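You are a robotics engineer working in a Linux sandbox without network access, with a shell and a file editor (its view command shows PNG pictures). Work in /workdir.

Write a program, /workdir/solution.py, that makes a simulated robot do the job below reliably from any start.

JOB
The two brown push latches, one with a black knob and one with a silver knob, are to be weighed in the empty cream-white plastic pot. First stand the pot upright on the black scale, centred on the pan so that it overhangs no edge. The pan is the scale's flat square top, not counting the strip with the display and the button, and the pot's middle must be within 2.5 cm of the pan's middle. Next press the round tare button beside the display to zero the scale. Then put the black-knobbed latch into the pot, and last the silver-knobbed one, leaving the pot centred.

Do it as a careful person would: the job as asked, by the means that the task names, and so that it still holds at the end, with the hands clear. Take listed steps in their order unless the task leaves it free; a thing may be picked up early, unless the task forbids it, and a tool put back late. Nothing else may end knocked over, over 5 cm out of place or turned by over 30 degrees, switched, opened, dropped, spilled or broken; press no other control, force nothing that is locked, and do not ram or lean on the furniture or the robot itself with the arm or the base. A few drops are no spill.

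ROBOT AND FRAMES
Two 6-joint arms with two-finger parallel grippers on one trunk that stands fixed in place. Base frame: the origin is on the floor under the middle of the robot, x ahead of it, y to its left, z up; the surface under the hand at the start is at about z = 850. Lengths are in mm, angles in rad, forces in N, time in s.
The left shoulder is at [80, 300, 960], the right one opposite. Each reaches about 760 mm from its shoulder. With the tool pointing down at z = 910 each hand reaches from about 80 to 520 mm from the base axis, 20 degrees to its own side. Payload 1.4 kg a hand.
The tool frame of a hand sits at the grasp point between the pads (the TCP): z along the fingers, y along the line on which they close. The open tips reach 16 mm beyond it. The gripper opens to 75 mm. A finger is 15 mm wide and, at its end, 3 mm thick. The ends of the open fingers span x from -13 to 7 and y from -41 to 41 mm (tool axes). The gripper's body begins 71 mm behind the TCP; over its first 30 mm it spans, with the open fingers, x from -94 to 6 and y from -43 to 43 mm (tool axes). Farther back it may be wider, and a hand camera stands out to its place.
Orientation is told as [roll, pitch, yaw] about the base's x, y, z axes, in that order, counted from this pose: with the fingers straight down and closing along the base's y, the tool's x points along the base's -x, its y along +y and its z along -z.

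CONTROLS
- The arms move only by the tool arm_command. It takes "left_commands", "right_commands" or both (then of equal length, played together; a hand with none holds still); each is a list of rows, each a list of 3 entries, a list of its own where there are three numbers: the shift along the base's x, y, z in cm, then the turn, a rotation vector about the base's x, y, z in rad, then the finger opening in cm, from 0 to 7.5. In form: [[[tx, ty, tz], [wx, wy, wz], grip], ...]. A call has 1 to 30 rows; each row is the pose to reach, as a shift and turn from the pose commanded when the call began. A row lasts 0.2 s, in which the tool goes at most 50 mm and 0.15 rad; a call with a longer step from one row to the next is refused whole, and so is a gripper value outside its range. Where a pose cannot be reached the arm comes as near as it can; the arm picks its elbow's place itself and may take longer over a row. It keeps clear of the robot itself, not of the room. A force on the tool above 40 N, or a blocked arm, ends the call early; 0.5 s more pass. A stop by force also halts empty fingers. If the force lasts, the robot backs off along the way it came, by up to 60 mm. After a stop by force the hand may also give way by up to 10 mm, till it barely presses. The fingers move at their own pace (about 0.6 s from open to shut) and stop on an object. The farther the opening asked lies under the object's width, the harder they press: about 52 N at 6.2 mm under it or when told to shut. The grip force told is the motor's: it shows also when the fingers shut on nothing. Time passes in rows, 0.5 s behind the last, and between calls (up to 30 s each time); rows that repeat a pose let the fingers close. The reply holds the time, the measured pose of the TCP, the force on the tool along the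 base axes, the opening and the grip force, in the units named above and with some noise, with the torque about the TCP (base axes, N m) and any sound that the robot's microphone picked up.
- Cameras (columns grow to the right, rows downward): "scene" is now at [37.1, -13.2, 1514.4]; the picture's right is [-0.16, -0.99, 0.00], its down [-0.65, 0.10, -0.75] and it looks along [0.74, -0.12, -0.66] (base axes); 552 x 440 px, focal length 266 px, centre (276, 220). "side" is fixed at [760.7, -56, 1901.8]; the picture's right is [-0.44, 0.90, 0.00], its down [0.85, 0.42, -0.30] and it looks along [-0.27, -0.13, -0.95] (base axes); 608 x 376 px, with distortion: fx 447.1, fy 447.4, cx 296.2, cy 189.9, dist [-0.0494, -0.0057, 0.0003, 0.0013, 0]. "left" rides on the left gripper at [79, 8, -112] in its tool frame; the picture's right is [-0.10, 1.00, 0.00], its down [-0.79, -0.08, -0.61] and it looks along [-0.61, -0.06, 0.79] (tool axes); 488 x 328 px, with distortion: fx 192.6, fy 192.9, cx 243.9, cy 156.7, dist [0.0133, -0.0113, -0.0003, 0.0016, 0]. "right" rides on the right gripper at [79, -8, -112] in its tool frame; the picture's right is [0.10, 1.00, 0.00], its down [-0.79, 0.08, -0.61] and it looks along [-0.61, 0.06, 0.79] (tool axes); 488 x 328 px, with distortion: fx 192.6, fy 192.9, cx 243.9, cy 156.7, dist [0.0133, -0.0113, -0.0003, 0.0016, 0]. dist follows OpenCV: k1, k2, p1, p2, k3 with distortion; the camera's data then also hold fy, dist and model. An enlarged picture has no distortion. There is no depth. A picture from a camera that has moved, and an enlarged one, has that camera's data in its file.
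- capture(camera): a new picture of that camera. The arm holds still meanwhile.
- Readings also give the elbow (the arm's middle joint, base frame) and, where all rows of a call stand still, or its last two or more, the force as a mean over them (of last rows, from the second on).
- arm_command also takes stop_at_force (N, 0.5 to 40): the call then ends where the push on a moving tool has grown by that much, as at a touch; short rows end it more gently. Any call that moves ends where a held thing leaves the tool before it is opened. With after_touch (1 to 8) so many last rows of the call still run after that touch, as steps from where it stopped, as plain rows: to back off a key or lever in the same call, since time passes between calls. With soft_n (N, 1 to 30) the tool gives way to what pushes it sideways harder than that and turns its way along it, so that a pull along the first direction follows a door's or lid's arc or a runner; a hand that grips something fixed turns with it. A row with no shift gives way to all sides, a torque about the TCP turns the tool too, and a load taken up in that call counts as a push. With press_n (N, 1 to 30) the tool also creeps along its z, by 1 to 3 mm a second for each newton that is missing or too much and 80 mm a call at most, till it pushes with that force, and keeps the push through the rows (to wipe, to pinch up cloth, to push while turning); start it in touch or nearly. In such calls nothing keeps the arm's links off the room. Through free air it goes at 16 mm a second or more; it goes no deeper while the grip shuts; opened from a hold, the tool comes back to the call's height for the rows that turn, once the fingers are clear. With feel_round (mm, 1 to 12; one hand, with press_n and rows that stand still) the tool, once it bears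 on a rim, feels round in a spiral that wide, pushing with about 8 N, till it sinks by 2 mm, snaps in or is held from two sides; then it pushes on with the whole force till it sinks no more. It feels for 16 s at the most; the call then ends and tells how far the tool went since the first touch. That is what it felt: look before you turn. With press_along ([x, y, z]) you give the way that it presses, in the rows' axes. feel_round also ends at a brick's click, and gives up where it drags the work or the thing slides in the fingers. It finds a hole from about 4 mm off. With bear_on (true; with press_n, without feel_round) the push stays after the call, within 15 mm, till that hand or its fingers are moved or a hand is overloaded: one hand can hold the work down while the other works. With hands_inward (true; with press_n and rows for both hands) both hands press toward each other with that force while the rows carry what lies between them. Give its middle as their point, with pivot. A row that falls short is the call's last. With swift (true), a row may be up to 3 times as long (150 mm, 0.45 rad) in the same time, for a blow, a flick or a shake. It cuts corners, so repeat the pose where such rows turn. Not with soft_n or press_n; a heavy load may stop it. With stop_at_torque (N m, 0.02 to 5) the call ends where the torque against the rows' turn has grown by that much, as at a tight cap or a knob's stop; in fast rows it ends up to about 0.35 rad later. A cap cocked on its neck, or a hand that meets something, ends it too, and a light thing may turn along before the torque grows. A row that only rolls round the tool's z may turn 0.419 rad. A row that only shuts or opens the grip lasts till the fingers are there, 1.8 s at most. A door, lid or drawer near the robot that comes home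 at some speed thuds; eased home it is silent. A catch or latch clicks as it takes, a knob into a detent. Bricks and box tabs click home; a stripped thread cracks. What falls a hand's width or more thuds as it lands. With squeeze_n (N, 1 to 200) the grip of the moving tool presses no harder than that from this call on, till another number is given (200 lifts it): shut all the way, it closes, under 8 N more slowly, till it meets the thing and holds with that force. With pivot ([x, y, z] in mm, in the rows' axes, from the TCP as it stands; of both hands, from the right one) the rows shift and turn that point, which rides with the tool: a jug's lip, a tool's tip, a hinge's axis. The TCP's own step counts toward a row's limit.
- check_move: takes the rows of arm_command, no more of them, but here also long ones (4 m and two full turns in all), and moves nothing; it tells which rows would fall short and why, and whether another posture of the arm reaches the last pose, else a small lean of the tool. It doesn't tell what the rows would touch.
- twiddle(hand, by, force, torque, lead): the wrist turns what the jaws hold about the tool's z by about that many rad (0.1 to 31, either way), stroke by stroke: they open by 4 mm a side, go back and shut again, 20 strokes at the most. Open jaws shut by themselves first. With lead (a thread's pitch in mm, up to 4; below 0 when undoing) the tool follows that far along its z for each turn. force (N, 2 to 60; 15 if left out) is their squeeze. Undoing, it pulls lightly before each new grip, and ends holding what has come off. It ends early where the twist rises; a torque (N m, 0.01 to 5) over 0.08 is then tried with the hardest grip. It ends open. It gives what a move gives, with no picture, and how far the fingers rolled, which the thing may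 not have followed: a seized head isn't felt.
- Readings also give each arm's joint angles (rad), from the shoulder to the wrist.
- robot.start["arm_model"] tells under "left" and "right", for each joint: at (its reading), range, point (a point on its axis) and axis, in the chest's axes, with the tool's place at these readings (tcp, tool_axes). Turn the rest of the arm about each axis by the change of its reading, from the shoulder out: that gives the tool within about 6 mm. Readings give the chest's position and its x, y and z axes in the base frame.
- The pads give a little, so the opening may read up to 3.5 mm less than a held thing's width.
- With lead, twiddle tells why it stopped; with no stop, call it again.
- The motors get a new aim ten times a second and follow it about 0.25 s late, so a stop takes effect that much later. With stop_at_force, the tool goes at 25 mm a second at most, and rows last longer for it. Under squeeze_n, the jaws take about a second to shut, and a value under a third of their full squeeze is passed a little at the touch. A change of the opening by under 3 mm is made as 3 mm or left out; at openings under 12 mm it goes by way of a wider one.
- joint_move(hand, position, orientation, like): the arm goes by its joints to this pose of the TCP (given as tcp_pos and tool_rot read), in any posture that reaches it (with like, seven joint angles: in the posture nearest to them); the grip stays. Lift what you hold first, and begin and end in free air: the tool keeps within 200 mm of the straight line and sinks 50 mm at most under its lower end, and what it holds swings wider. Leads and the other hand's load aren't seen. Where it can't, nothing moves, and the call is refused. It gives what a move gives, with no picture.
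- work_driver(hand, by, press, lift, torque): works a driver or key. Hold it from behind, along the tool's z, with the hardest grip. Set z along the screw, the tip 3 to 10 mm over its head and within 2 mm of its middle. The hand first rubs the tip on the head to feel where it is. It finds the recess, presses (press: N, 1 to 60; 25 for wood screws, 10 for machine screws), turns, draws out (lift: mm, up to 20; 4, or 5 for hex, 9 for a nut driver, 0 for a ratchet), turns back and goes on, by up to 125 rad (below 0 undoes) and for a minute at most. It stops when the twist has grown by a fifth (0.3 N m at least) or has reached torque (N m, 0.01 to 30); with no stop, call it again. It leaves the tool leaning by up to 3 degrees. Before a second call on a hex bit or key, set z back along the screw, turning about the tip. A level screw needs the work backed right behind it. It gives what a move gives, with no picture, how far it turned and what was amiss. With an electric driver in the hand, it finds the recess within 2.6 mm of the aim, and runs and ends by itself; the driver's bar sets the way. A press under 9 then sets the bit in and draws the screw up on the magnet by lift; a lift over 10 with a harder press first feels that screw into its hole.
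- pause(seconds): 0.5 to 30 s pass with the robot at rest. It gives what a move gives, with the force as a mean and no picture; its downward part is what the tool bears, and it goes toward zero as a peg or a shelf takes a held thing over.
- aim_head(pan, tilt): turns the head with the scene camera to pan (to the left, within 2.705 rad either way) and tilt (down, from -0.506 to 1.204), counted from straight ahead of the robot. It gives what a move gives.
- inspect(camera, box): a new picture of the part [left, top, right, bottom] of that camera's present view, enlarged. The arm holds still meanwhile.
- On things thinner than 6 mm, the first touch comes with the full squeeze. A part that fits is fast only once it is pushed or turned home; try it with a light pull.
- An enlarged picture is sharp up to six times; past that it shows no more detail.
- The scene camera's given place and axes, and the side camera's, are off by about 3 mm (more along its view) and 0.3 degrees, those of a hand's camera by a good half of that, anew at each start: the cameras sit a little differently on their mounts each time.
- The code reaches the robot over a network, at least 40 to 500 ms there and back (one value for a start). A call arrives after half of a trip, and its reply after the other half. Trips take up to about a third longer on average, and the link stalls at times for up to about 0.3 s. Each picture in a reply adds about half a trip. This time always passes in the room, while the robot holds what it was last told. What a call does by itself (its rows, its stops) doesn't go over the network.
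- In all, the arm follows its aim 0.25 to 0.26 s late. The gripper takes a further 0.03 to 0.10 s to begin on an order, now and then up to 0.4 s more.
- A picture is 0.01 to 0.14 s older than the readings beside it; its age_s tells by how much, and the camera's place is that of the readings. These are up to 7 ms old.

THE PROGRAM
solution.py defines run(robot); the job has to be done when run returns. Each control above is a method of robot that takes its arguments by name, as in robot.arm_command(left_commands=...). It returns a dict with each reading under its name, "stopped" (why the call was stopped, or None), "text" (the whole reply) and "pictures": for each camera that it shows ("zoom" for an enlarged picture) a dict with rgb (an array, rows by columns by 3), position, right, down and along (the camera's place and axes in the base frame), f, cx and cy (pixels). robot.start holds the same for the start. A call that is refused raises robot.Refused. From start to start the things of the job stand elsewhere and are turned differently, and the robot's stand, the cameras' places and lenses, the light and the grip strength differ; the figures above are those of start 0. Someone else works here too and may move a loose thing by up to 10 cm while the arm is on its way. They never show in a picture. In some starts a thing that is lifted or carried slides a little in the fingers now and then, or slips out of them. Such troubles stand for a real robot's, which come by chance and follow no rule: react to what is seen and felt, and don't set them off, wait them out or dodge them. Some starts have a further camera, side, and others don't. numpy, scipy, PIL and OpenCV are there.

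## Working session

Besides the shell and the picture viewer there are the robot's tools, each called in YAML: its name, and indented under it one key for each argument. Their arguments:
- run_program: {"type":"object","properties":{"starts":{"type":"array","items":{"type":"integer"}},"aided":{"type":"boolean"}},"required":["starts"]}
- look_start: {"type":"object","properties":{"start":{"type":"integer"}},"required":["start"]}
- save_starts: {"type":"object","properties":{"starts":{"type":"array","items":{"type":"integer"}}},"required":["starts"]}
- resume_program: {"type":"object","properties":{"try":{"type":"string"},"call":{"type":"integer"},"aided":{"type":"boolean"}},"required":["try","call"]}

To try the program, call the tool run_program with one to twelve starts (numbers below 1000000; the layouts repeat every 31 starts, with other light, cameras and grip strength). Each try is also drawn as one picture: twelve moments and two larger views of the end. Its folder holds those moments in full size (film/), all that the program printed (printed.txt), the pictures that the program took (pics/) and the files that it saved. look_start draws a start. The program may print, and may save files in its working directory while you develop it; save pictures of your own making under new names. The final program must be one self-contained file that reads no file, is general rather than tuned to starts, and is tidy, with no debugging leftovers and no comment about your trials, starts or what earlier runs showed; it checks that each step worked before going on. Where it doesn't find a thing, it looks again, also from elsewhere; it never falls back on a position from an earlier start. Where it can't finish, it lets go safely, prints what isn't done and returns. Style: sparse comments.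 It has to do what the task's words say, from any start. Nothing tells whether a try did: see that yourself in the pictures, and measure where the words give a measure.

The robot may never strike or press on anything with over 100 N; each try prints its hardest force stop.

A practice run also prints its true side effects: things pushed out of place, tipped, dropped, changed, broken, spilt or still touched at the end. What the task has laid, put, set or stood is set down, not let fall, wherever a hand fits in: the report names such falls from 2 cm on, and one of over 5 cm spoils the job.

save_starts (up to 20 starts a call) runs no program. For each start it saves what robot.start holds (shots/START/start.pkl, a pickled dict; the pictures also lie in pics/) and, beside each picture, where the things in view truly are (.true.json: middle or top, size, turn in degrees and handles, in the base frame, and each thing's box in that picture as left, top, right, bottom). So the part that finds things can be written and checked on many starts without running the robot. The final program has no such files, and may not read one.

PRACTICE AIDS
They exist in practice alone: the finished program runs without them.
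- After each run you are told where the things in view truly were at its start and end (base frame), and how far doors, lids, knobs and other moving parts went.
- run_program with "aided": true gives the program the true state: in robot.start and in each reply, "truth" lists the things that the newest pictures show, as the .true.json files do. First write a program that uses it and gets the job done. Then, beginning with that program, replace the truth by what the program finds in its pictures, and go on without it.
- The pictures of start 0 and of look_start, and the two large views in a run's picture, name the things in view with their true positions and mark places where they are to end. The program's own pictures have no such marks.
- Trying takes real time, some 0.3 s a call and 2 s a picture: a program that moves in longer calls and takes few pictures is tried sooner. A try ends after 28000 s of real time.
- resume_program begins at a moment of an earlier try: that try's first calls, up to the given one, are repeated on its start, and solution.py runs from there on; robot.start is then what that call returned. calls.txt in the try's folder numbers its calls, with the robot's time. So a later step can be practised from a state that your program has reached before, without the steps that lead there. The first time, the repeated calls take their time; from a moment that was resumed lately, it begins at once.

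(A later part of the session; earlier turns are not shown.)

View /workdir/v/a.png

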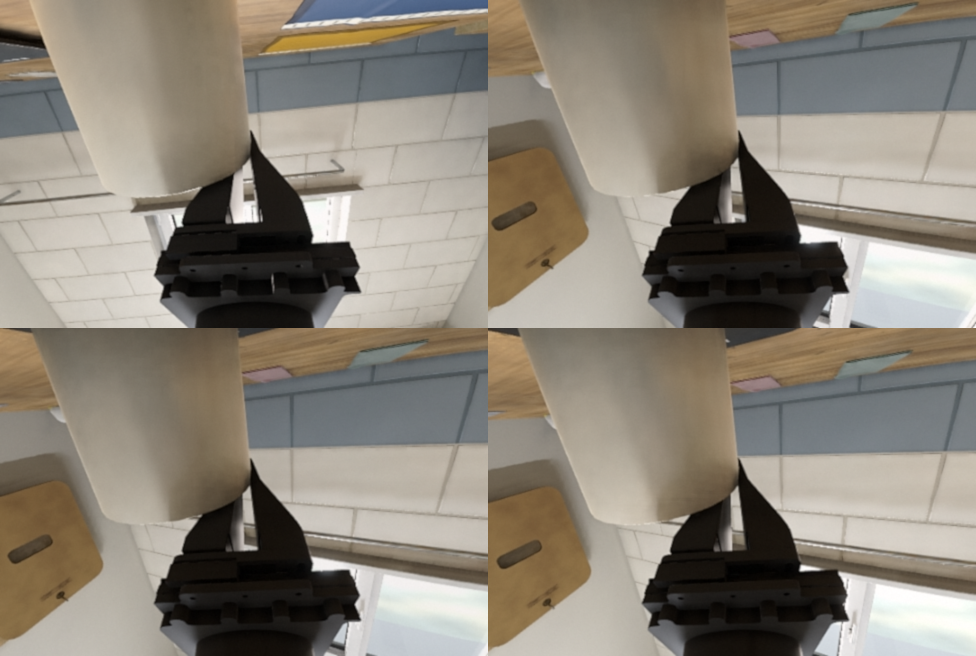

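run_program:
  starts: [31003,31004,31005,31006,31007,31008,31009,31011,31012,31013,31014,31029]

```text
start 31003: the program ran to its end; ended at 261 s after 162 calls; force stops 0; side effects: none; picture: runs/028_start31003/film.png
truly, at the start (base frame, mm): plastic pot middle [591.0, 49.0, 900.0], turned 87.0 degrees; parts scale pan top [588.0, -136.0, 868.0], turned -90.0 degrees; parts scale tare button middle [484.0, -191.0, 869.0], slid to -0.0 (shut 0.0, open 2.0); push latch middle [549.0, -296.0, 865.0], turned -124.0 degrees; push latch middle [603.0, -396.0, 865.0], turned -45.0 degrees; parts scale middle [570.0, -136.0, 859.0], turned -90.0 degrees; charging socket middle [740.0, -286.0, 875.0], turned 0.0 degrees; van curtain middle [580.0, 699.0, 851.0], its own corners [[417.0, 909.0, 851.0], [417.0, 505.0, 851.0], [735.0, 497.0, 851.0], [734.0, 899.0, 851.0]], 100% lying open
truly, at the end (base frame, mm): plastic pot middle [590.0, -132.0, 918.0], turned 65.0 degrees; parts scale pan top [588.0, -136.0, 868.0], turned -90.0 degrees; parts scale tare button middle [484.0, -191.0, 869.0], slid to -0.0 (shut 0.0, open 2.0); push latch middle [602.0, -128.0, 906.0], turned 16.0 degrees; push latch middle [565.0, -139.0, 903.0], turned -162.0 degrees
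truly, parts that move: parts scale tare button slides from 0 (shut) to 2 (open) mm: -0 at the start, -0 to 2 on the way, -0 at the end
Done: the pot is centred, the scale was zeroed and both latches are in.

start 31004: the program ran to its end; ended at 269 s after 177 calls; force stops 0; side effects: none; picture: runs/028_start31004/film.png
truly, at the start (base frame, mm): plastic pot middle [444.0, 200.0, 900.0], turned -68.0 degrees; parts scale pan top [547.0, 0.0, 868.0], turned -90.0 degrees; parts scale tare button middle [443.0, -55.0, 869.0], slid to -0.0 (shut 0.0, open 2.0); push latch middle [499.0, -170.0, 865.0], turned -175.0 degrees; push latch middle [547.0, -326.0, 865.0], turned 47.0 degrees; parts scale middle [529.0, 0.0, 859.0], turned -90.0 degrees; charging socket middle [699.0, -150.0, 875.0], turned 0.0 degrees
truly, at the end (base frame, mm): plastic pot middle [548.0, -1.0, 918.0], turned -83.0 degrees; parts scale pan top [547.0, 0.0, 868.0], turned -90.0 degrees; parts scale tare button middle [443.0, -55.0, 869.0], slid to -0.0 (shut 0.0, open 2.0); push latch middle [550.0, -5.0, 887.0], turned -174.0 degrees; push latch middle [536.0, 13.0, 910.0], turned 40.0 degrees
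truly, parts that move: parts scale tare button slides from 0 (shut) to 2 (open) mm: -0 at the start, -0 to 2 on the way, -0 at the end
Setback: the pot is not where it was expected
Done: the pot is centred, the scale was zeroed and both latches are in.

start 31005: the program ran to its end; ended at 268 s after 186 calls; force stops 0; side effects: none; picture: runs/028_start31005/film.png
truly, at the start (base frame, mm): plastic pot middle [439.0, 170.0, 900.0], turned 31.0 degrees; parts scale pan top [588.0, -104.0, 868.0], turned -90.0 degrees; parts scale tare button middle [484.0, -159.0, 869.0], slid to -0.0 (shut 0.0, open 2.0); push latch middle [427.0, -215.0, 865.0], turned 85.0 degrees; push latch middle [601.0, -383.0, 865.0], turned 130.0 degrees; parts scale middle [570.0, -104.0, 859.0], turned -90.0 degrees; charging socket middle [740.0, -254.0, 875.0], turned 0.0 degrees; van curtain middle [580.0, 699.0, 851.0], its own corners [[417.0, 909.0, 851.0], [417.0, 505.0, 851.0], [735.0, 497.0, 851.0], [734.0, 899.0, 851.0]], 100% lying open
truly, at the end (base frame, mm): plastic pot middle [591.0, -107.0, 918.0], turned 1.0 degrees; parts scale pan top [588.0, -104.0, 868.0], turned -90.0 degrees; parts scale tare button middle [484.0, -159.0, 869.0], slid to -0.0 (shut 0.0, open 2.0); push latch middle [586.0, -96.0, 887.0], turned -142.0 degrees; push latch middle [605.0, -128.0, 889.0], turned -141.0 degrees
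truly, parts that move: parts scale tare button slides from 0 (shut) to 2 (open) mm: -0 at the start, -0 to 2 on the way, -0 at the end
Setback: the pot is not where it was expected
Done: the pot is centred, the scale was zeroed and both latches are in.

start 31006: the program ran to its end; ended at 243 s after 164 calls; force stops 0; side effects: none; picture: runs/028_start31006/film.png
truly, at the start (base frame, mm): plastic pot middle [551.0, 177.0, 900.0], turned 22.0 degrees; parts scale pan top [643.0, -50.0, 868.0], turned -90.0 degrees; parts scale tare button middle [539.0, -105.0, 869.0], slid to -0.0 (shut 0.0, open 2.0); push latch middle [615.0, -211.0, 865.0], turned -135.0 degrees; push latch middle [644.0, -358.0, 865.0], turned 174.0 degrees; parts scale middle [625.0, -50.0, 859.0], turned -90.0 degrees; charging socket middle [795.0, -200.0, 875.0], turned 0.0 degrees; van curtain middle [580.0, 699.0, 851.0], its own corners [[417.0, 909.0, 851.0], [417.0, 505.0, 851.0], [735.0, 497.0, 851.0], [734.0, 899.0, 851.0]], 100% lying open
truly, at the end (base frame, mm): plastic pot middle [648.0, -52.0, 918.0], turned -21.0 degrees; parts scale pan top [643.0, -50.0, 868.0], turned -90.0 degrees; parts scale tare button middle [539.0, -105.0, 869.0], slid to -0.0 (shut 0.0, open 2.0); push latch middle [639.0, -41.0, 887.0], turned -140.0 degrees; push latch middle [657.0, -69.0, 897.0], turned -155.0 degrees
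truly, parts that move: parts scale tare button slides from 0 (shut) to 2 (open) mm: -0 at the start, -0 to 2 on the way, -0 at the end
Done: the pot is centred, the scale was zeroed and both latches are in.

start 31007: the program ran to its end; ended at 260 s after 161 calls; force stops 0; side effects: none; picture: runs/028_start31007/film.png
truly, at the start (base frame, mm): plastic pot middle [474.0, 73.0, 900.0], turned 102.0 degrees; parts scale pan top [588.0, -251.0, 868.0], turned -90.0 degrees; parts scale tare button middle [484.0, -306.0, 869.0], slid to -0.0 (shut 0.0, open 2.0); push latch middle [464.0, -407.0, 865.0], turned -86.0 degrees; push latch middle [706.0, -548.0, 865.0], turned -25.0 degrees; parts scale middle [570.0, -251.0, 859.0], turned -90.0 degrees; charging socket middle [740.0, -401.0, 875.0], turned 0.0 degrees; van curtain middle [580.0, 649.0, 851.0], its own corners [[417.0, 859.0, 851.0], [417.0, 455.0, 851.0], [735.0, 447.0, 851.0], [734.0, 849.0, 851.0]], 100% lying open
truly, at the end (base frame, mm): plastic pot middle [591.0, -255.0, 918.0], turned 76.0 degrees; parts scale pan top [588.0, -251.0, 868.0], turned -90.0 degrees; parts scale tare button middle [484.0, -306.0, 869.0], slid to -0.0 (shut 0.0, open 2.0); push latch middle [596.0, -255.0, 887.0], turned 176.0 degrees; push latch middle [577.0, -253.0, 911.0], turned -2.0 degrees; van curtain middle [580.0, 649.0, 851.0], its own corners [[417.0, 859.0, 851.0], [417.0, 455.0, 851.0], [735.0, 447.0, 851.0], [734.0, 849.0, 851.0]], 100% lying open
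truly, parts that move: parts scale tare button slides from 0 (shut) to 2 (open) mm: -0 at the start, -0 to 2 on the way, -0 at the end
Done: the pot is centred, the scale was zeroed and both latches are in.

start 31008: the program ran to its end; ended at 213 s after 157 calls; force stops 0; side effects: none; picture: runs/028_start31008/film.png
truly, at the start (base frame, mm): plastic pot middle [536.0, 86.0, 900.0], turned -95.0 degrees; parts scale pan top [638.0, -163.0, 868.0], turned -90.0 degrees; parts scale tare button middle [534.0, -218.0, 869.0], slid to -0.0 (shut 0.0, open 2.0); push latch middle [526.0, -346.0, 865.0], turned -56.0 degrees; push latch middle [615.0, -394.0, 865.0], turned -33.0 degrees; parts scale middle [620.0, -163.0, 859.0], turned -90.0 degrees; charging socket middle [790.0, -313.0, 875.0], turned 0.0 degrees
truly, at the end (base frame, mm): plastic pot middle [633.0, -161.0, 918.0], turned -132.0 degrees; parts scale pan top [638.0, -163.0, 868.0], turned -90.0 degrees; parts scale tare button middle [534.0, -218.0, 869.0], slid to -0.0 (shut 0.0, open 2.0); push latch middle [645.0, -158.0, 906.0], turned -160.0 degrees; push latch middle [605.0, -169.0, 902.0], turned -164.0 degrees
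truly, parts that move: parts scale tare button slides from 0 (shut) to 2 (open) mm: -0 at the start, -0 to 2 on the way, -0 at the end
Done: the pot is centred, the scale was zeroed and both latches are in.

start 31009: the program ran to its end; ended at 266 s after 156 calls; force stops 0; side effects: none; picture: runs/028_start31009/film.png
truly, at the start (base frame, mm): plastic pot middle [469.0, 242.0, 900.0], turned 48.0 degrees; parts scale pan top [533.0, 0.0, 868.0], turned -90.0 degrees; parts scale tare button middle [429.0, -55.0, 869.0], slid to -0.0 (shut 0.0, open 2.0); push latch middle [452.0, -151.0, 865.0], turned 43.0 degrees; push latch middle [519.0, -264.0, 865.0], turned 73.0 degrees; parts scale middle [515.0, 0.0, 859.0], turned -90.0 degrees; charging socket middle [685.0, -150.0, 875.0], turned 0.0 degrees
truly, at the end (base frame, mm): plastic pot middle [539.0, -6.0, 918.0], turned 31.0 degrees; parts scale pan top [533.0, 0.0, 868.0], turned -90.0 degrees; parts scale tare button middle [429.0, -55.0, 869.0], slid to -0.0 (shut 0.0, open 2.0); push latch middle [535.0, 8.0, 887.0], turned 16.0 degrees; push latch middle [551.0, -26.0, 889.0], turned 20.0 degrees
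truly, parts that move: parts scale tare button slides from 0 (shut) to 2 (open) mm: -0 at the start, -0 to 2 on the way, -0 at the end
Done: the pot is centred, the scale was zeroed and both latches are in.

start 31011: the program ran to its end; ended at 326 s after 168 calls; force stops 0; side effects: none; picture: runs/028_start31011/film.png
truly, at the start (base frame, mm): plastic pot middle [464.0, 104.0, 900.0], turned -49.0 degrees; parts scale pan top [546.0, -100.0, 868.0], turned -90.0 degrees; parts scale tare button middle [442.0, -155.0, 869.0], slid to -0.0 (shut 0.0, open 2.0); push latch middle [486.0, -266.0, 865.0], turned -143.0 degrees; push latch middle [674.0, -410.0, 865.0], turned -136.0 degrees; parts scale middle [528.0, -100.0, 859.0], turned -90.0 degrees; charging socket middle [698.0, -250.0, 875.0], turned 0.0 degrees; van curtain middle [630.0, 649.0, 851.0], its own corners [[467.0, 859.0, 851.0], [467.0, 455.0, 851.0], [785.0, 447.0, 851.0], [784.0, 849.0, 851.0]], 100% lying open
truly, at the end (base frame, mm): plastic pot middle [550.0, -98.0, 918.0], turned -61.0 degrees; parts scale pan top [546.0, -100.0, 868.0], turned -90.0 degrees; parts scale tare button middle [442.0, -155.0, 869.0], slid to -0.0 (shut 0.0, open 2.0); push latch middle [558.0, -95.0, 887.0], turned -173.0 degrees; push latch middle [558.0, -99.0, 917.0], turned -114.0 degrees
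truly, parts that move: parts scale tare button slides from 0 (shut) to 2 (open) mm: -0 at the start, -0 to 2 on the way, -0 at the end
Done: the pot is centred, the scale was zeroed and both latches are in.

start 31012: the program ran to its end; ended at 233 s after 161 calls; force stops 0; side effects: none; picture: runs/028_start31012/film.png
truly, at the start (base frame, mm): plastic pot middle [609.0, 116.0, 900.0], turned 66.0 degrees; parts scale pan top [588.0, -139.0, 868.0], turned -90.0 degrees; parts scale tare button middle [484.0, -194.0, 869.0], slid to -0.0 (shut 0.0, open 2.0); push latch middle [510.0, -319.0, 865.0], turned -69.0 degrees; push latch middle [593.0, -391.0, 865.0], turned -135.0 degrees; parts scale middle [570.0, -139.0, 859.0], turned -90.0 degrees; charging socket middle [740.0, -289.0, 875.0], turned 0.0 degrees; van curtain middle [580.0, 699.0, 851.0], its own corners [[417.0, 909.0, 851.0], [417.0, 505.0, 851.0], [735.0, 497.0, 851.0], [734.0, 899.0, 851.0]], 100% lying open
truly, at the end (base frame, mm): plastic pot middle [596.0, -136.0, 918.0], turned 45.0 degrees; parts scale pan top [588.0, -139.0, 868.0], turned -90.0 degrees; parts scale tare button middle [484.0, -194.0, 869.0], slid to -0.0 (shut 0.0, open 2.0); push latch middle [588.0, -141.0, 887.0], turned -150.0 degrees; push latch middle [607.0, -116.0, 914.0], turned 164.0 degrees
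truly, parts that move: parts scale tare button slides from 0 (shut) to 2 (open) mm: -0 at the start, -0 to 2 on the way, -0 at the end
Done: the pot is centred, the scale was zeroed and both latches are in.

start 31013: the program ran to its end; ended at 311 s after 170 calls; force stops 0; side effects: none; picture: runs/028_start31013/film.png
truly, at the start (base frame, mm): plastic pot middle [523.0, 260.0, 900.0], turned 170.0 degrees; parts scale pan top [538.0, 62.0, 868.0], turned -90.0 degrees; parts scale tare button middle [434.0, 7.0, 869.0], slid to -0.0 (shut 0.0, open 2.0); push latch middle [470.0, -89.0, 865.0], turned 142.0 degrees; push latch middle [527.0, -179.0, 865.0], turned -112.0 degrees; parts scale middle [520.0, 62.0, 859.0], turned -90.0 degrees; charging socket middle [690.0, -88.0, 875.0], turned 0.0 degrees
truly, at the end (base frame, mm): plastic pot middle [547.0, 63.0, 918.0], turned 163.0 degrees; parts scale pan top [538.0, 62.0, 868.0], turned -90.0 degrees; parts scale tare button middle [434.0, 7.0, 869.0], slid to -0.0 (shut 0.0, open 2.0); push latch middle [541.0, 76.0, 887.0], turned -155.0 degrees; push latch middle [555.0, 39.0, 889.0], turned -158.0 degrees; van curtain middle [530.0, 699.0, 851.0], its own corners [[367.0, 909.0, 851.0], [367.0, 505.0, 851.0], [685.0, 497.0, 851.0], [684.0, 899.0, 851.0]], 100% lying open
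truly, parts that move: parts scale tare button slides from 0 (shut) to 2 (open) mm: -0 at the start, -0 to 1.1 on the way, -0 at the end
Setback: the pot is not where it was expected
Done: the pot is centred, the scale was zeroed and both latches are in.

start 31014: the program ran to its end; ended at 314 s after 201 calls; force stops 0; side effects: none; picture: runs/028_start31014/film.png
truly, at the start (base frame, mm): plastic pot middle [557.0, 230.0, 900.0], turned 52.0 degrees; parts scale pan top [638.0, -98.0, 868.0], turned -90.0 degrees; parts scale tare button middle [534.0, -153.0, 869.0], slid to -0.0 (shut 0.0, open 2.0); push latch middle [569.0, -348.0, 865.0], turned -23.0 degrees; push latch middle [659.0, -386.0, 865.0], turned 150.0 degrees; parts scale middle [620.0, -98.0, 859.0], turned -90.0 degrees; charging socket middle [790.0, -248.0, 875.0], turned 0.0 degrees
truly, at the end (base frame, mm): plastic pot middle [649.0, -98.0, 918.0], turned 44.0 degrees; parts scale pan top [638.0, -98.0, 868.0], turned -90.0 degrees; parts scale tare button middle [534.0, -153.0, 869.0], slid to -0.0 (shut 0.0, open 2.0); push latch middle [650.0, -83.0, 887.0], turned 0.0 degrees; push latch middle [660.0, -113.0, 902.0], turned -140.0 degrees
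truly, parts that move: parts scale tare button slides from 0 (shut) to 2 (open) mm: -0 at the start, -0 to 2 on the way, -0 at the end
Setback: the pot has slid down in the fingers
Done: the pot is centred, the scale was zeroed and both latches are in.

start 31029: the program ran to its end; ended at 285 s after 183 calls; force stops 0; side effects: none; picture: runs/028_start31029/film.png
truly, at the start (base frame, mm): plastic pot middle [502.0, 271.0, 900.0], turned -89.0 degrees; parts scale pan top [688.0, 45.0, 868.0], turned -90.0 degrees; parts scale tare button middle [584.0, -10.0, 869.0], slid to -0.0 (shut 0.0, open 2.0); push latch middle [521.0, -85.0, 865.0], turned -39.0 degrees; push latch middle [666.0, -280.0, 865.0], turned 15.0 degrees; lining carpet piece middle [752.0, -532.0, 851.0], its own corners [[630.0, -407.0, 854.0], [625.0, -645.0, 851.0], [866.0, -652.0, 852.0], [871.0, -413.0, 851.0]], 100% lying open; parts scale middle [670.0, 45.0, 859.0], turned -90.0 degrees
truly, at the end (base frame, mm): plastic pot middle [689.0, 41.0, 918.0], turned -123.0 degrees; parts scale pan top [688.0, 45.0, 868.0], turned -90.0 degrees; parts scale tare button middle [584.0, -10.0, 869.0], slid to -0.0 (shut 0.0, open 2.0); push latch middle [705.0, 61.0, 903.0], turned 46.0 degrees; push latch middle [670.0, 22.0, 901.0], turned -135.0 degrees; arch pattern middle [0.0, -746.0, 1373.0], turned 180.0 degrees
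truly, parts that move: parts scale tare button slides from 0 (shut) to 2 (open) mm: -0 at the start, -0 to 2 on the way, -0 at the end
Setback: the pot is not where it was expected
Done: the pot is centred, the scale was zeroed and both latches are in.
```

run_program:
  starts: [620015,620016,620017,620019,620020,620021,620022,620023,620024,620028,620029,620030]

```text
start 620015: the program ran to its end; ended at 231 s after 161 calls; force stops 0; side effects: none; picture: runs/029_start620015/film.png
truly, at the start (base frame, mm): plastic pot middle [430.0, 111.0, 900.0], turned -175.0 degrees; parts scale pan top [471.0, -100.0, 868.0], turned -90.0 degrees; parts scale tare button middle [367.0, -155.0, 869.0], slid to -0.0 (shut 0.0, open 2.0); push latch middle [357.0, -256.0, 865.0], turned 178.0 degrees; push latch middle [411.0, -362.0, 865.0], turned -124.0 degrees; parts scale middle [453.0, -100.0, 859.0], turned -90.0 degrees; charging socket middle [623.0, -250.0, 875.0], turned 0.0 degrees; van curtain middle [530.0, 649.0, 851.0], its own corners [[367.0, 859.0, 851.0], [367.0, 455.0, 851.0], [685.0, 447.0, 851.0], [684.0, 849.0, 851.0]], 100% lying open
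truly, at the end (base frame, mm): plastic pot middle [480.0, -99.0, 918.0], turned 160.0 degrees; parts scale pan top [471.0, -100.0, 868.0], turned -90.0 degrees; parts scale tare button middle [367.0, -155.0, 869.0], slid to -0.0 (shut 0.0, open 2.0); push latch middle [482.0, -91.0, 887.0], turned -145.0 degrees; push latch middle [469.0, -107.0, 911.0], turned -150.0 degrees; van curtain middle [530.0, 649.0, 851.0], its own corners [[367.0, 859.0, 851.0], [367.0, 455.0, 851.0], [685.0, 447.0, 851.0], [684.0, 849.0, 851.0]], 100% lying open
truly, parts that move: parts scale tare button slides from 0 (shut) to 2 (open) mm: -0 at the start, -0 to 1.8 on the way, -0 at the end
Done: the pot is centred, the scale was zeroed and both latches are in.

start 620016: the program ran to its end; ended at 274 s after 162 calls; force stops 0; side effects: none; picture: runs/029_start620016/film.png
truly, at the start (base frame, mm): plastic pot middle [440.0, 200.0, 900.0], turned 22.0 degrees; parts scale pan top [538.0, -104.0, 868.0], turned -90.0 degrees; parts scale tare button middle [434.0, -159.0, 869.0], slid to -0.0 (shut 0.0, open 2.0); push latch middle [420.0, -272.0, 865.0], turned -52.0 degrees; push latch middle [615.0, -381.0, 865.0], turned 124.0 degrees; parts scale middle [520.0, -104.0, 859.0], turned -90.0 degrees; charging socket middle [690.0, -254.0, 875.0], turned 0.0 degrees
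truly, at the end (base frame, mm): plastic pot middle [540.0, -107.0, 918.0], turned -9.0 degrees; parts scale pan top [538.0, -104.0, 868.0], turned -90.0 degrees; parts scale tare button middle [434.0, -159.0, 869.0], slid to -0.0 (shut 0.0, open 2.0); push latch middle [539.0, -103.0, 887.0], turned 16.0 degrees; push latch middle [551.0, -114.0, 914.0], turned -156.0 degrees; van curtain middle [530.0, 749.0, 851.0], its own corners [[367.0, 959.0, 851.0], [367.0, 555.0, 851.0], [685.0, 547.0, 851.0], [684.0, 949.0, 851.0]], 100% lying open
truly, parts that move: parts scale tare button slides from 0 (shut) to 2 (open) mm: -0 at the start, -0 to 2 on the way, -0 at the end
Done: the pot is centred, the scale was zeroed and both latches are in.

start 620017: the program ran to its end; ended at 294 s after 187 calls; force stops 0; side effects: none; picture: runs/029_start620017/film.png
truly, at the start (base frame, mm): plastic pot middle [457.0, 251.0, 900.0], turned 104.0 degrees; parts scale pan top [538.0, 11.0, 868.0], turned -90.0 degrees; parts scale tare button middle [434.0, -44.0, 869.0], slid to -0.0 (shut 0.0, open 2.0); push latch middle [411.0, -120.0, 865.0], turned -22.0 degrees; push latch middle [624.0, -270.0, 865.0], turned -136.0 degrees; parts scale middle [520.0, 11.0, 859.0], turned -90.0 degrees; charging socket middle [690.0, -139.0, 875.0], turned 0.0 degrees
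truly, at the end (base frame, mm): plastic pot middle [543.0, 9.0, 918.0], turned 88.0 degrees; parts scale pan top [538.0, 11.0, 868.0], turned -90.0 degrees; parts scale tare button middle [434.0, -44.0, 869.0], slid to -0.0 (shut 0.0, open 2.0); push latch middle [555.0, 8.0, 889.0], turned 26.0 degrees; push latch middle [549.0, 14.0, 921.0], turned -148.0 degrees; van curtain middle [530.0, 699.0, 851.0], its own corners [[367.0, 909.0, 851.0], [367.0, 505.0, 851.0], [685.0, 497.0, 851.0], [684.0, 899.0, 851.0]], 100% lying open
truly, parts that move: parts scale tare button slides from 0 (shut) to 2 (open) mm: -0 at the start, -0 to 2 on the way, -0 at the end
Setback: the right arm was stopped: stopped in row 8 (right hand): the held thing left the tool; the commanded pose is now the measured one
Done: the pot is centred, the scale was zeroed and both latches are in.

start 620019: the program ran to its end; ended at 250 s after 184 calls; force stops 0; side effects: none; picture: runs/029_start620019/film.png
truly, at the start (base frame, mm): plastic pot middle [555.0, 127.0, 900.0], turned 58.0 degrees; parts scale pan top [588.0, -166.0, 868.0], turned -90.0 degrees; parts scale tare button middle [484.0, -221.0, 869.0], slid to -0.0 (shut 0.0, open 2.0); push latch middle [416.0, -255.0, 865.0], turned -123.0 degrees; push latch middle [587.0, -395.0, 865.0], turned 20.0 degrees; parts scale middle [570.0, -166.0, 859.0], turned -90.0 degrees; charging socket middle [740.0, -316.0, 875.0], turned 0.0 degrees
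truly, at the end (base frame, mm): plastic pot middle [591.0, -170.0, 918.0], turned 35.0 degrees; parts scale pan top [588.0, -166.0, 868.0], turned -90.0 degrees; parts scale tare button middle [484.0, -221.0, 869.0], slid to -0.0 (shut 0.0, open 2.0); push latch middle [594.0, -162.0, 887.0], turned 170.0 degrees; push latch middle [590.0, -196.0, 889.0], turned -7.0 degrees
truly, parts that move: parts scale tare button slides from 0 (shut) to 2 (open) mm: -0 at the start, -0 to 1.7 on the way, -0 at the end
Setback: the latch is not where it was expected
Done: the pot is centred, the scale was zeroed and both latches are in.

start 620020: the program ran to its end; ended at 276 s after 163 calls; force stops 0; side effects: none; picture: runs/029_start620020/film.png
truly, at the start (base frame, mm): plastic pot middle [472.0, 284.0, 900.0], turned -87.0 degrees; parts scale pan top [588.0, 8.0, 868.0], turned -90.0 degrees; parts scale tare button middle [484.0, -47.0, 869.0], slid to -0.0 (shut 0.0, open 2.0); push latch middle [418.0, -175.0, 865.0], turned -51.0 degrees; push latch middle [736.0, -229.0, 865.0], turned 151.0 degrees; parts scale middle [570.0, 8.0, 859.0], turned -90.0 degrees; charging socket middle [740.0, -142.0, 875.0], turned 0.0 degrees; van curtain middle [580.0, 599.0, 851.0], its own corners [[417.0, 809.0, 851.0], [417.0, 405.0, 851.0], [735.0, 397.0, 851.0], [734.0, 799.0, 851.0]], 100% lying open
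truly, at the end (base frame, mm): plastic pot middle [594.0, 9.0, 918.0], turned -107.0 degrees; parts scale pan top [588.0, 8.0, 868.0], turned -90.0 degrees; parts scale tare button middle [484.0, -47.0, 869.0], slid to -0.0 (shut 0.0, open 2.0); push latch middle [599.0, 12.0, 887.0], turned 177.0 degrees; push latch middle [580.0, 20.0, 911.0], turned -130.0 degrees; van curtain middle [580.0, 599.0, 851.0], its own corners [[417.0, 809.0, 851.0], [417.0, 405.0, 851.0], [735.0, 397.0, 851.0], [734.0, 799.0, 851.0]], 100% lying open
truly, parts that move: parts scale tare button slides from 0 (shut) to 2 (open) mm: -0 at the start, -0 to 2 on the way, -0 at the end
Done: the pot is centred, the scale was zeroed and both latches are in.

start 620021: the program ran to its end; ended at 314 s after 203 calls; force stops 0; side effects: none; picture: runs/029_start620021/film.png
truly, at the start (base frame, mm): plastic pot middle [539.0, 88.0, 900.0], turned -172.0 degrees; parts scale pan top [588.0, -139.0, 868.0], turned -90.0 degrees; parts scale tare button middle [484.0, -194.0, 869.0], slid to -0.0 (shut 0.0, open 2.0); push latch middle [557.0, -303.0, 865.0], turned -173.0 degrees; push latch middle [576.0, -378.0, 865.0], turned 120.0 degrees; parts scale middle [570.0, -139.0, 859.0], turned -90.0 degrees; charging socket middle [740.0, -289.0, 875.0], turned 0.0 degrees
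truly, at the end (base frame, mm): plastic pot middle [591.0, -138.0, 918.0], turned -170.0 degrees; parts scale pan top [588.0, -139.0, 868.0], turned -90.0 degrees; parts scale tare button middle [484.0, -194.0, 869.0], slid to -0.0 (shut 0.0, open 2.0); push latch middle [581.0, -135.0, 887.0], turned -136.0 degrees; push latch middle [607.0, -159.0, 889.0], turned -133.0 degrees
truly, parts that move: parts scale tare button slides from 0 (shut) to 2 (open) mm: -0 at the start, -0 to 2 on the way, -0 at the end
Setback: the pot is not where it was expected
Setback: the right arm was stopped: stopped in row 5 (right hand): the held thing left the tool; the commanded pose is now the measured one
Done: the pot is centred, the scale was zeroed and both latches are in.

start 620022: the program ran to its end; ended at 378 s after 235 calls; force stops 0; side effects: none; picture: runs/029_start620022/film.png
truly, at the start (base frame, mm): plastic pot middle [532.0, 354.0, 900.0], turned -145.0 degrees; parts scale pan top [538.0, 32.0, 868.0], turned -90.0 degrees; parts scale tare button middle [434.0, -23.0, 869.0], slid to -0.0 (shut 0.0, open 2.0); push latch middle [337.0, -172.0, 865.0], turned -23.0 degrees; push latch middle [472.0, -244.0, 865.0], turned 169.0 degrees; van curtain middle [530.0, 699.0, 851.0], its own corners [[367.0, 909.0, 851.0], [367.0, 505.0, 851.0], [685.0, 497.0, 851.0], [684.0, 899.0, 851.0]], 100% lying open; charging socket middle [690.0, -118.0, 875.0], turned 0.0 degrees; parts scale middle [520.0, 32.0, 859.0], turned -90.0 degrees
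truly, at the end (base frame, mm): plastic pot middle [544.0, 32.0, 918.0], turned -175.0 degrees; parts scale pan top [538.0, 32.0, 868.0], turned -90.0 degrees; parts scale tare button middle [434.0, -23.0, 869.0], slid to -0.0 (shut 0.0, open 2.0); push latch middle [539.0, 24.0, 887.0], turned 57.0 degrees; push latch middle [544.0, 50.0, 908.0], turned -172.0 degrees; van curtain middle [530.0, 699.0, 851.0], its own corners [[367.0, 909.0, 851.0], [367.0, 505.0, 851.0], [685.0, 497.0, 851.0], [684.0, 899.0, 851.0]], 100% lying open
truly, parts that move: parts scale tare button slides from 0 (shut) to 2 (open) mm: -0 at the start, -0 to 1.9 on the way, -0 at the end
Setback: the latch is not where it was expected
Setback: the right arm was stopped: stopped in row 4 (right hand): the held thing left the tool; the commanded pose is now the measured one
Setback: the right arm was stopped: stopped in row 6 (right hand): the held thing left the tool; the commanded pose is now the measured one
Done: the pot is centred, the scale was zeroed and both latches are in.

start 620023: the program ran to its end; ended at 240 s after 167 calls; force stops 0; side effects: none; picture: runs/029_start620023/film.png
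truly, at the start (base frame, mm): plastic pot middle [590.0, 149.0, 900.0], turned -155.0 degrees; parts scale pan top [588.0, -103.0, 868.0], turned -90.0 degrees; parts scale tare button middle [484.0, -158.0, 869.0], slid to -0.0 (shut 0.0, open 2.0); push latch middle [558.0, -230.0, 865.0], turned -27.0 degrees; push latch middle [700.0, -398.0, 865.0], turned -9.0 degrees; parts scale middle [570.0, -103.0, 859.0], turned -90.0 degrees; charging socket middle [740.0, -253.0, 875.0], turned 0.0 degrees; van curtain middle [580.0, 699.0, 851.0], its own corners [[417.0, 909.0, 851.0], [417.0, 505.0, 851.0], [735.0, 497.0, 851.0], [734.0, 899.0, 851.0]], 100% lying open
truly, at the end (base frame, mm): plastic pot middle [589.0, -105.0, 918.0], turned -173.0 degrees; parts scale pan top [588.0, -103.0, 868.0], turned -90.0 degrees; parts scale tare button middle [484.0, -158.0, 869.0], slid to -0.0 (shut 0.0, open 2.0); push latch middle [598.0, -100.0, 887.0], turned 33.0 degrees; push latch middle [573.0, -118.0, 914.0], turned -10.0 degrees; van curtain middle [580.0, 699.0, 851.0], its own corners [[417.0, 909.0, 851.0], [417.0, 505.0, 851.0], [735.0, 497.0, 851.0], [734.0, 899.0, 851.0]], 100% lying open
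truly, parts that move: parts scale tare button slides from 0 (shut) to 2 (open) mm: -0 at the start, -0 to 2 on the way, -0 at the end
Done: the pot is centred, the scale was zeroed and both latches are in.

start 620024: the program ran to its end; ended at 293 s after 193 calls; force stops 0; side effects: none; picture: runs/029_start620024/film.png
truly, at the start (base frame, mm): plastic pot middle [447.0, 165.0, 900.0], turned 67.0 degrees; parts scale pan top [588.0, -102.0, 868.0], turned -90.0 degrees; parts scale tare button middle [484.0, -157.0, 869.0], slid to -0.0 (shut 0.0, open 2.0); push latch middle [504.0, -333.0, 865.0], turned -123.0 degrees; push latch middle [659.0, -435.0, 865.0], turned -170.0 degrees; parts scale middle [570.0, -102.0, 859.0], turned -90.0 degrees; charging socket middle [740.0, -252.0, 875.0], turned 0.0 degrees; van curtain middle [580.0, 699.0, 851.0], its own corners [[417.0, 909.0, 851.0], [417.0, 505.0, 851.0], [735.0, 497.0, 851.0], [734.0, 899.0, 851.0]], 100% lying open
truly, at the end (base frame, mm): plastic pot middle [595.0, -99.0, 918.0], turned 36.0 degrees; parts scale pan top [588.0, -102.0, 868.0], turned -90.0 degrees; parts scale tare button middle [484.0, -157.0, 869.0], slid to -0.0 (shut 0.0, open 2.0); push latch middle [593.0, -110.0, 887.0], turned -175.0 degrees; push latch middle [590.0, -74.0, 889.0], turned -177.0 degrees
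truly, parts that move: parts scale tare button slides from 0 (shut) to 2 (open) mm: -0 at the start, -0 to 2 on the way, -0 at the end
Setback: the right arm was stopped: stopped in row 6 (right hand): the held thing left the tool; the commanded pose is now the measured one
Done: the pot is centred, the scale was zeroed and both latches are in.

start 620028: the program ran to its end; ended at 250 s after 164 calls; force stops 0; side effects: none; picture: runs/029_start620028/film.png
truly, at the start (base frame, mm): plastic pot middle [576.0, 195.0, 900.0], turned -50.0 degrees; parts scale pan top [687.0, -50.0, 868.0], turned -90.0 degrees; parts scale tare button middle [583.0, -105.0, 869.0], slid to -0.0 (shut 0.0, open 2.0); push latch middle [512.0, -248.0, 865.0], turned -72.0 degrees; push latch middle [687.0, -337.0, 865.0], turned -127.0 degrees; parts scale middle [669.0, -50.0, 859.0], turned -90.0 degrees; van curtain middle [580.0, 699.0, 851.0], its own corners [[417.0, 909.0, 851.0], [417.0, 505.0, 851.0], [735.0, 497.0, 851.0], [734.0, 899.0, 851.0]], 100% lying open
truly, at the end (base frame, mm): plastic pot middle [689.0, -49.0, 918.0], turned -51.0 degrees; parts scale pan top [687.0, -50.0, 868.0], turned -90.0 degrees; parts scale tare button middle [583.0, -105.0, 869.0], slid to -0.0 (shut 0.0, open 2.0); push latch middle [676.0, -55.0, 889.0], turned 26.0 degrees; push latch middle [710.0, -50.0, 906.0], turned -102.0 degrees
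truly, parts that move: parts scale tare button slides from 0 (shut) to 2 (open) mm: -0 at the start, -0 to 2 on the way, -0 at the end
Done: the pot is centred, the scale was zeroed and both latches are in.

start 620029: the program ran to its end; ended at 316 s after 198 calls; force stops 0; side effects: none; picture: runs/029_start620029/film.png
truly, at the start (base frame, mm): plastic pot middle [502.0, 271.0, 900.0], turned -89.0 degrees; parts scale pan top [688.0, 45.0, 868.0], turned -90.0 degrees; parts scale tare button middle [584.0, -10.0, 869.0], slid to -0.0 (shut 0.0, open 2.0); push latch middle [521.0, -85.0, 865.0], turned -39.0 degrees; push latch middle [666.0, -280.0, 865.0], turned 15.0 degrees; lining carpet piece middle [752.0, -532.0, 851.0], its own corners [[630.0, -407.0, 854.0], [625.0, -645.0, 851.0], [866.0, -652.0, 852.0], [871.0, -413.0, 851.0]], 100% lying open; parts scale middle [670.0, 45.0, 859.0], turned -90.0 degrees
truly, at the end (base frame, mm): plastic pot middle [692.0, 43.0, 918.0], turned -121.0 degrees; parts scale pan top [688.0, 45.0, 868.0], turned -90.0 degrees; parts scale tare button middle [584.0, -10.0, 869.0], slid to -0.0 (shut 0.0, open 2.0); push latch middle [686.0, 32.0, 889.0], turned 112.0 degrees; push latch middle [699.0, 55.0, 908.0], turned 64.0 degrees; arch pattern middle [0.0, -746.0, 1373.0], turned 180.0 degrees
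truly, parts that move: parts scale tare button slides from 0 (shut) to 2 (open) mm: -0 at the start, -0 to 2 on the way, -0 at the end
Setback: the fingers missed the pot
Done: the pot is centred, the scale was zeroed and both latches are in.

start 620030: the program ran to its end; ended at 288 s after 195 calls; force stops 0; side effects: none; picture: runs/029_start620030/film.png
truly, at the start (base frame, mm): plastic pot middle [556.0, 259.0, 900.0], turned -78.0 degrees; parts scale pan top [688.0, -38.0, 868.0], turned -90.0 degrees; parts scale tare button middle [584.0, -93.0, 869.0], slid to -0.0 (shut 0.0, open 2.0); push latch middle [485.0, -187.0, 865.0], turned -96.0 degrees; push latch middle [663.0, -326.0, 865.0], turned 12.0 degrees; parts scale middle [670.0, -38.0, 859.0], turned -90.0 degrees; van curtain middle [680.0, 599.0, 851.0], its own corners [[517.0, 809.0, 851.0], [517.0, 405.0, 851.0], [835.0, 397.0, 851.0], [834.0, 799.0, 851.0]], 100% lying open
truly, at the end (base frame, mm): plastic pot middle [693.0, -33.0, 918.0], turned -119.0 degrees; parts scale pan top [688.0, -38.0, 868.0], turned -90.0 degrees; parts scale tare button middle [584.0, -93.0, 869.0], slid to -0.0 (shut 0.0, open 2.0); push latch middle [682.0, -41.0, 888.0], turned 35.0 degrees; push latch middle [705.0, -26.0, 907.0], turned 33.0 degrees
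truly, parts that move: parts scale tare button slides from 0 (shut) to 2 (open) mm: -0 at the start, -0 to 2 on the way, -0 at the end
Setback: the left arm was stopped: stopped in row 3 (left hand): the held thing left the tool; the commanded pose is now the measured one
Done: the pot is centred, the scale was zeroed and both latches are in.
```

```bash
cd /workdir; md5sum solution.py final_027.py runs/02[789]_*/solution.py | awk '{print $1}' | sort | uniq -c; grep -c "DBG\|open(\|pickle" solution.py
for r in runs/02[789]_*; do grep -h "Setback\|While\|Not done" $r/printed.txt | sed "s|^|${r##*start}: |" | cut -c1-125; done
python - <<'E'
import glob,cv2,numpy as np
ims=[]
for r in sorted(glob.glob('/workdir/runs/02[89]_*')):
    im=cv2.imread(sorted(glob.glob(r+'/pics/*zoom*.png'))[-1])
    im=cv2.resize(im,(240,192)); cv2.putText(im,r.split('start')[-1],(2,14),0,.5,(0,0,255),2); ims.append(im)
print(len(ims))
cv2.imwrite('/workdir/v/disp.png',np.vstack([np.hstack(ims[k:k+6]) for k in range(0,len(ims),6)]))
E
```

```text
     38 bce98f070419fe0e79240ea99b19fc8e
0
244: Setback: the right arm was stopped: stopped in row 6 (right hand): the held thing left the tool; the commanded pose is n
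245: Setback: the latch is not where it was expected
249: Setback: the right arm was stopped: stopped in row 7 (right hand): the held thing left the tool; the commanded pose is n
250777: Setback: the latch is not where it was expected
5021: Setback: the left hand has met something on its way down
5021: Setback: the latch is not where it was expected
612345: Setback: the latch is not where it was expected
73418: Setback: the pot is not where it was expected
987654: Setback: the latch is not where it was expected
987654: Setback: the right arm was stopped: stopped in row 3 (right hand): the held thing left the tool; the commanded pose i
31004: Setback: the pot is not where it was expected
31005: Setback: the pot is not where it was expected
31013: Setback: the pot is not where it was expected
31014: Setback: the pot has slid down in the fingers
31029: Setback: the pot is not where it was expected
620017: Setback: the right arm was stopped: stopped in row 8 (right hand): the held thing left the tool; the commanded pose i
620019: Setback: the latch is not where it was expected
620021: Setback: the pot is not where it was expected
620021: Setback: the right arm was stopped: stopped in row 5 (right hand): the held thing left the tool; the commanded pose i
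620022: Setback: the latch is not where it was expected
620022: Setback: the right arm was stopped: stopped in row 4 (right hand): the held thing left the tool; the commanded pose i
620022: Setback: the right arm was stopped: stopped in row 6 (right hand): the held thing left the tool; the commanded pose i
620024: Setback: the right arm was stopped: stopped in row 6 (right hand): the held thing left the tool; the commanded pose i
620029: Setback: the fingers missed the pot
620030: Setback: the left arm was stopped: stopped in row 3 (left hand): the held thing left the tool; the commanded pose is 
24
```

View /workdir/v/disp.png

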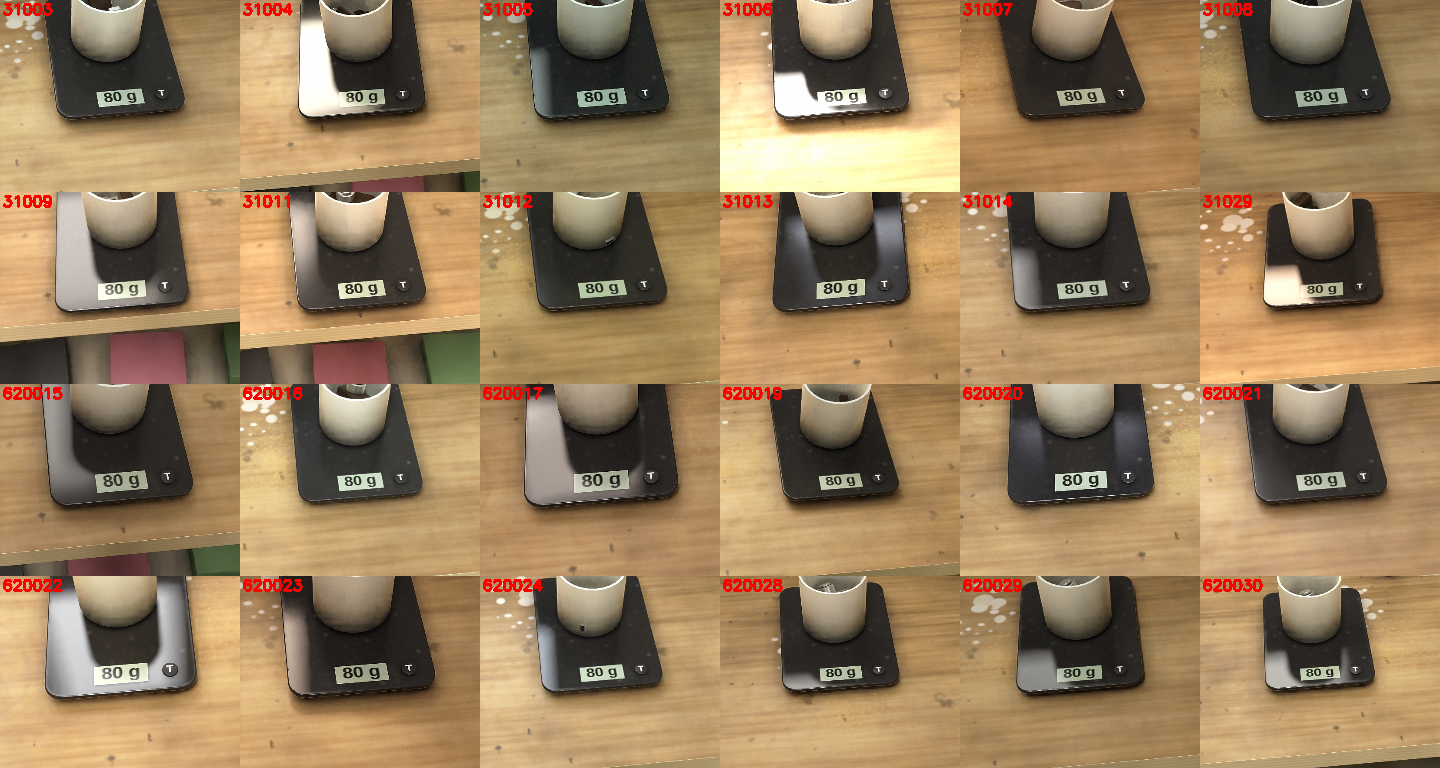

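```bash
cd /workdir && python - <<'E'
import glob,cv2,numpy as np,os
ims=[]; lay=set()
for r in sorted(glob.glob('/workdir/runs/02[789]_*')):
    n=int(r.split('start')[-1]); lay.add(n%31)
    fs=sorted(glob.glob(r+'/pics/*.png'))
    last_hand=max(k for k,f in enumerate(fs) if f.endswith(('_left.png','_right.png')))
    f=[f for f in fs[:last_hand] if f.endswith('_zoom.png')][-1]
    im=cv2.imread(f); h,w=im.shape[:2]
    im=cv2.resize(im[int(h*.3):int(h*.7),int(w*.3):int(w*.7)],(160,128)); cv2.putText(im,str(n),(2,14),0,.5,(0,0,255),2); ims.append(im)
print(len(ims),'tries,',len(lay),'layouts')
cv2.imwrite('/workdir/v/order.png',np.vstack([np.hstack(ims[k:k+9]) for k in range(0,36,9)]))
E
```

```text
36 tries, 31 layouts
```

View /workdir/v/order.png

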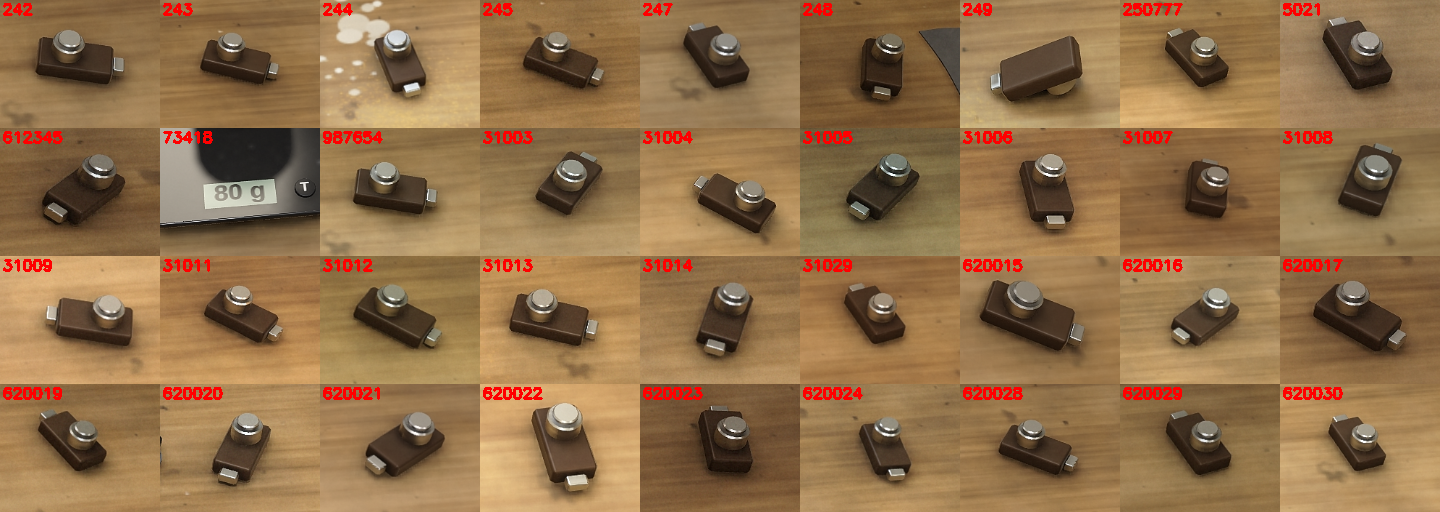

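```bash
cd /workdir && python - <<'E'
import glob,cv2,numpy as np
rows=[]
for r in ('027_start73418','027_start249'):
    fs=sorted(glob.glob(f'/workdir/runs/{r}/pics/*.png'))[4:]
    ends=[f for f,g in zip(fs,fs[1:]) if f.endswith('_zoom.png') and g.endswith(('_left.png','_right.png'))]
    mids=[[f for f in fs if f.endswith('_scene.png') and f<e][-1] for e in ends]
    tiles=[]
    for m,e in list(zip(mids,ends))[-4:]:
        a=cv2.resize(cv2.imread(fs[fs.index(m)+3]),(300,240)); b=cv2.resize(cv2.imread(e),(300,240))
        cv2.putText(a,r[9:]+' '+e[-12:-9],(2,14),0,.5,(0,0,255),2); tiles.append(np.vstack([a,b]))
    rows.append(np.hstack(tiles))
cv2.imwrite('/workdir/v/order2.png',np.vstack(rows))
E
md5sum solution.py
```

```text
bce98f070419fe0e79240ea99b19fc8e  solution.py
```

View /workdir/v/order2.png

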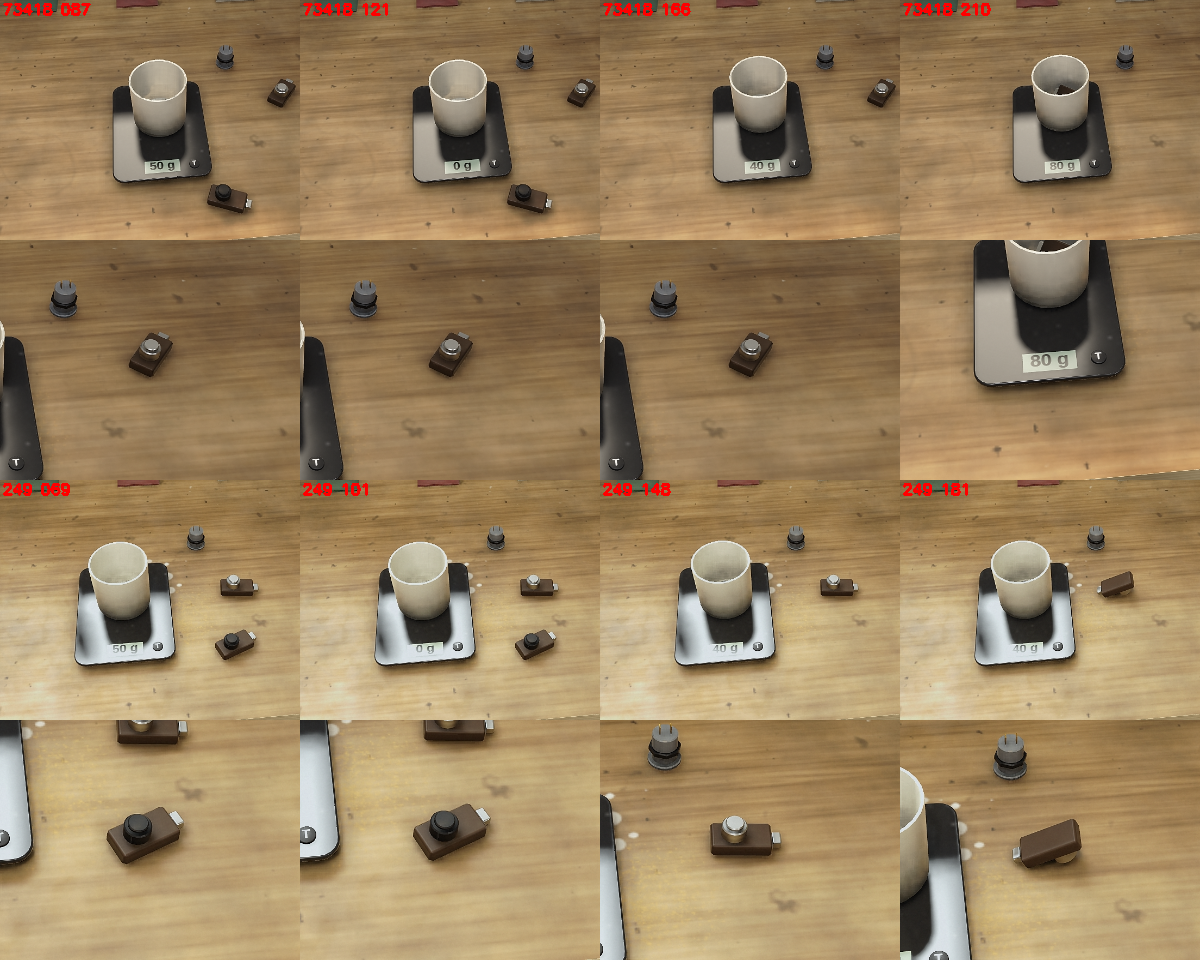

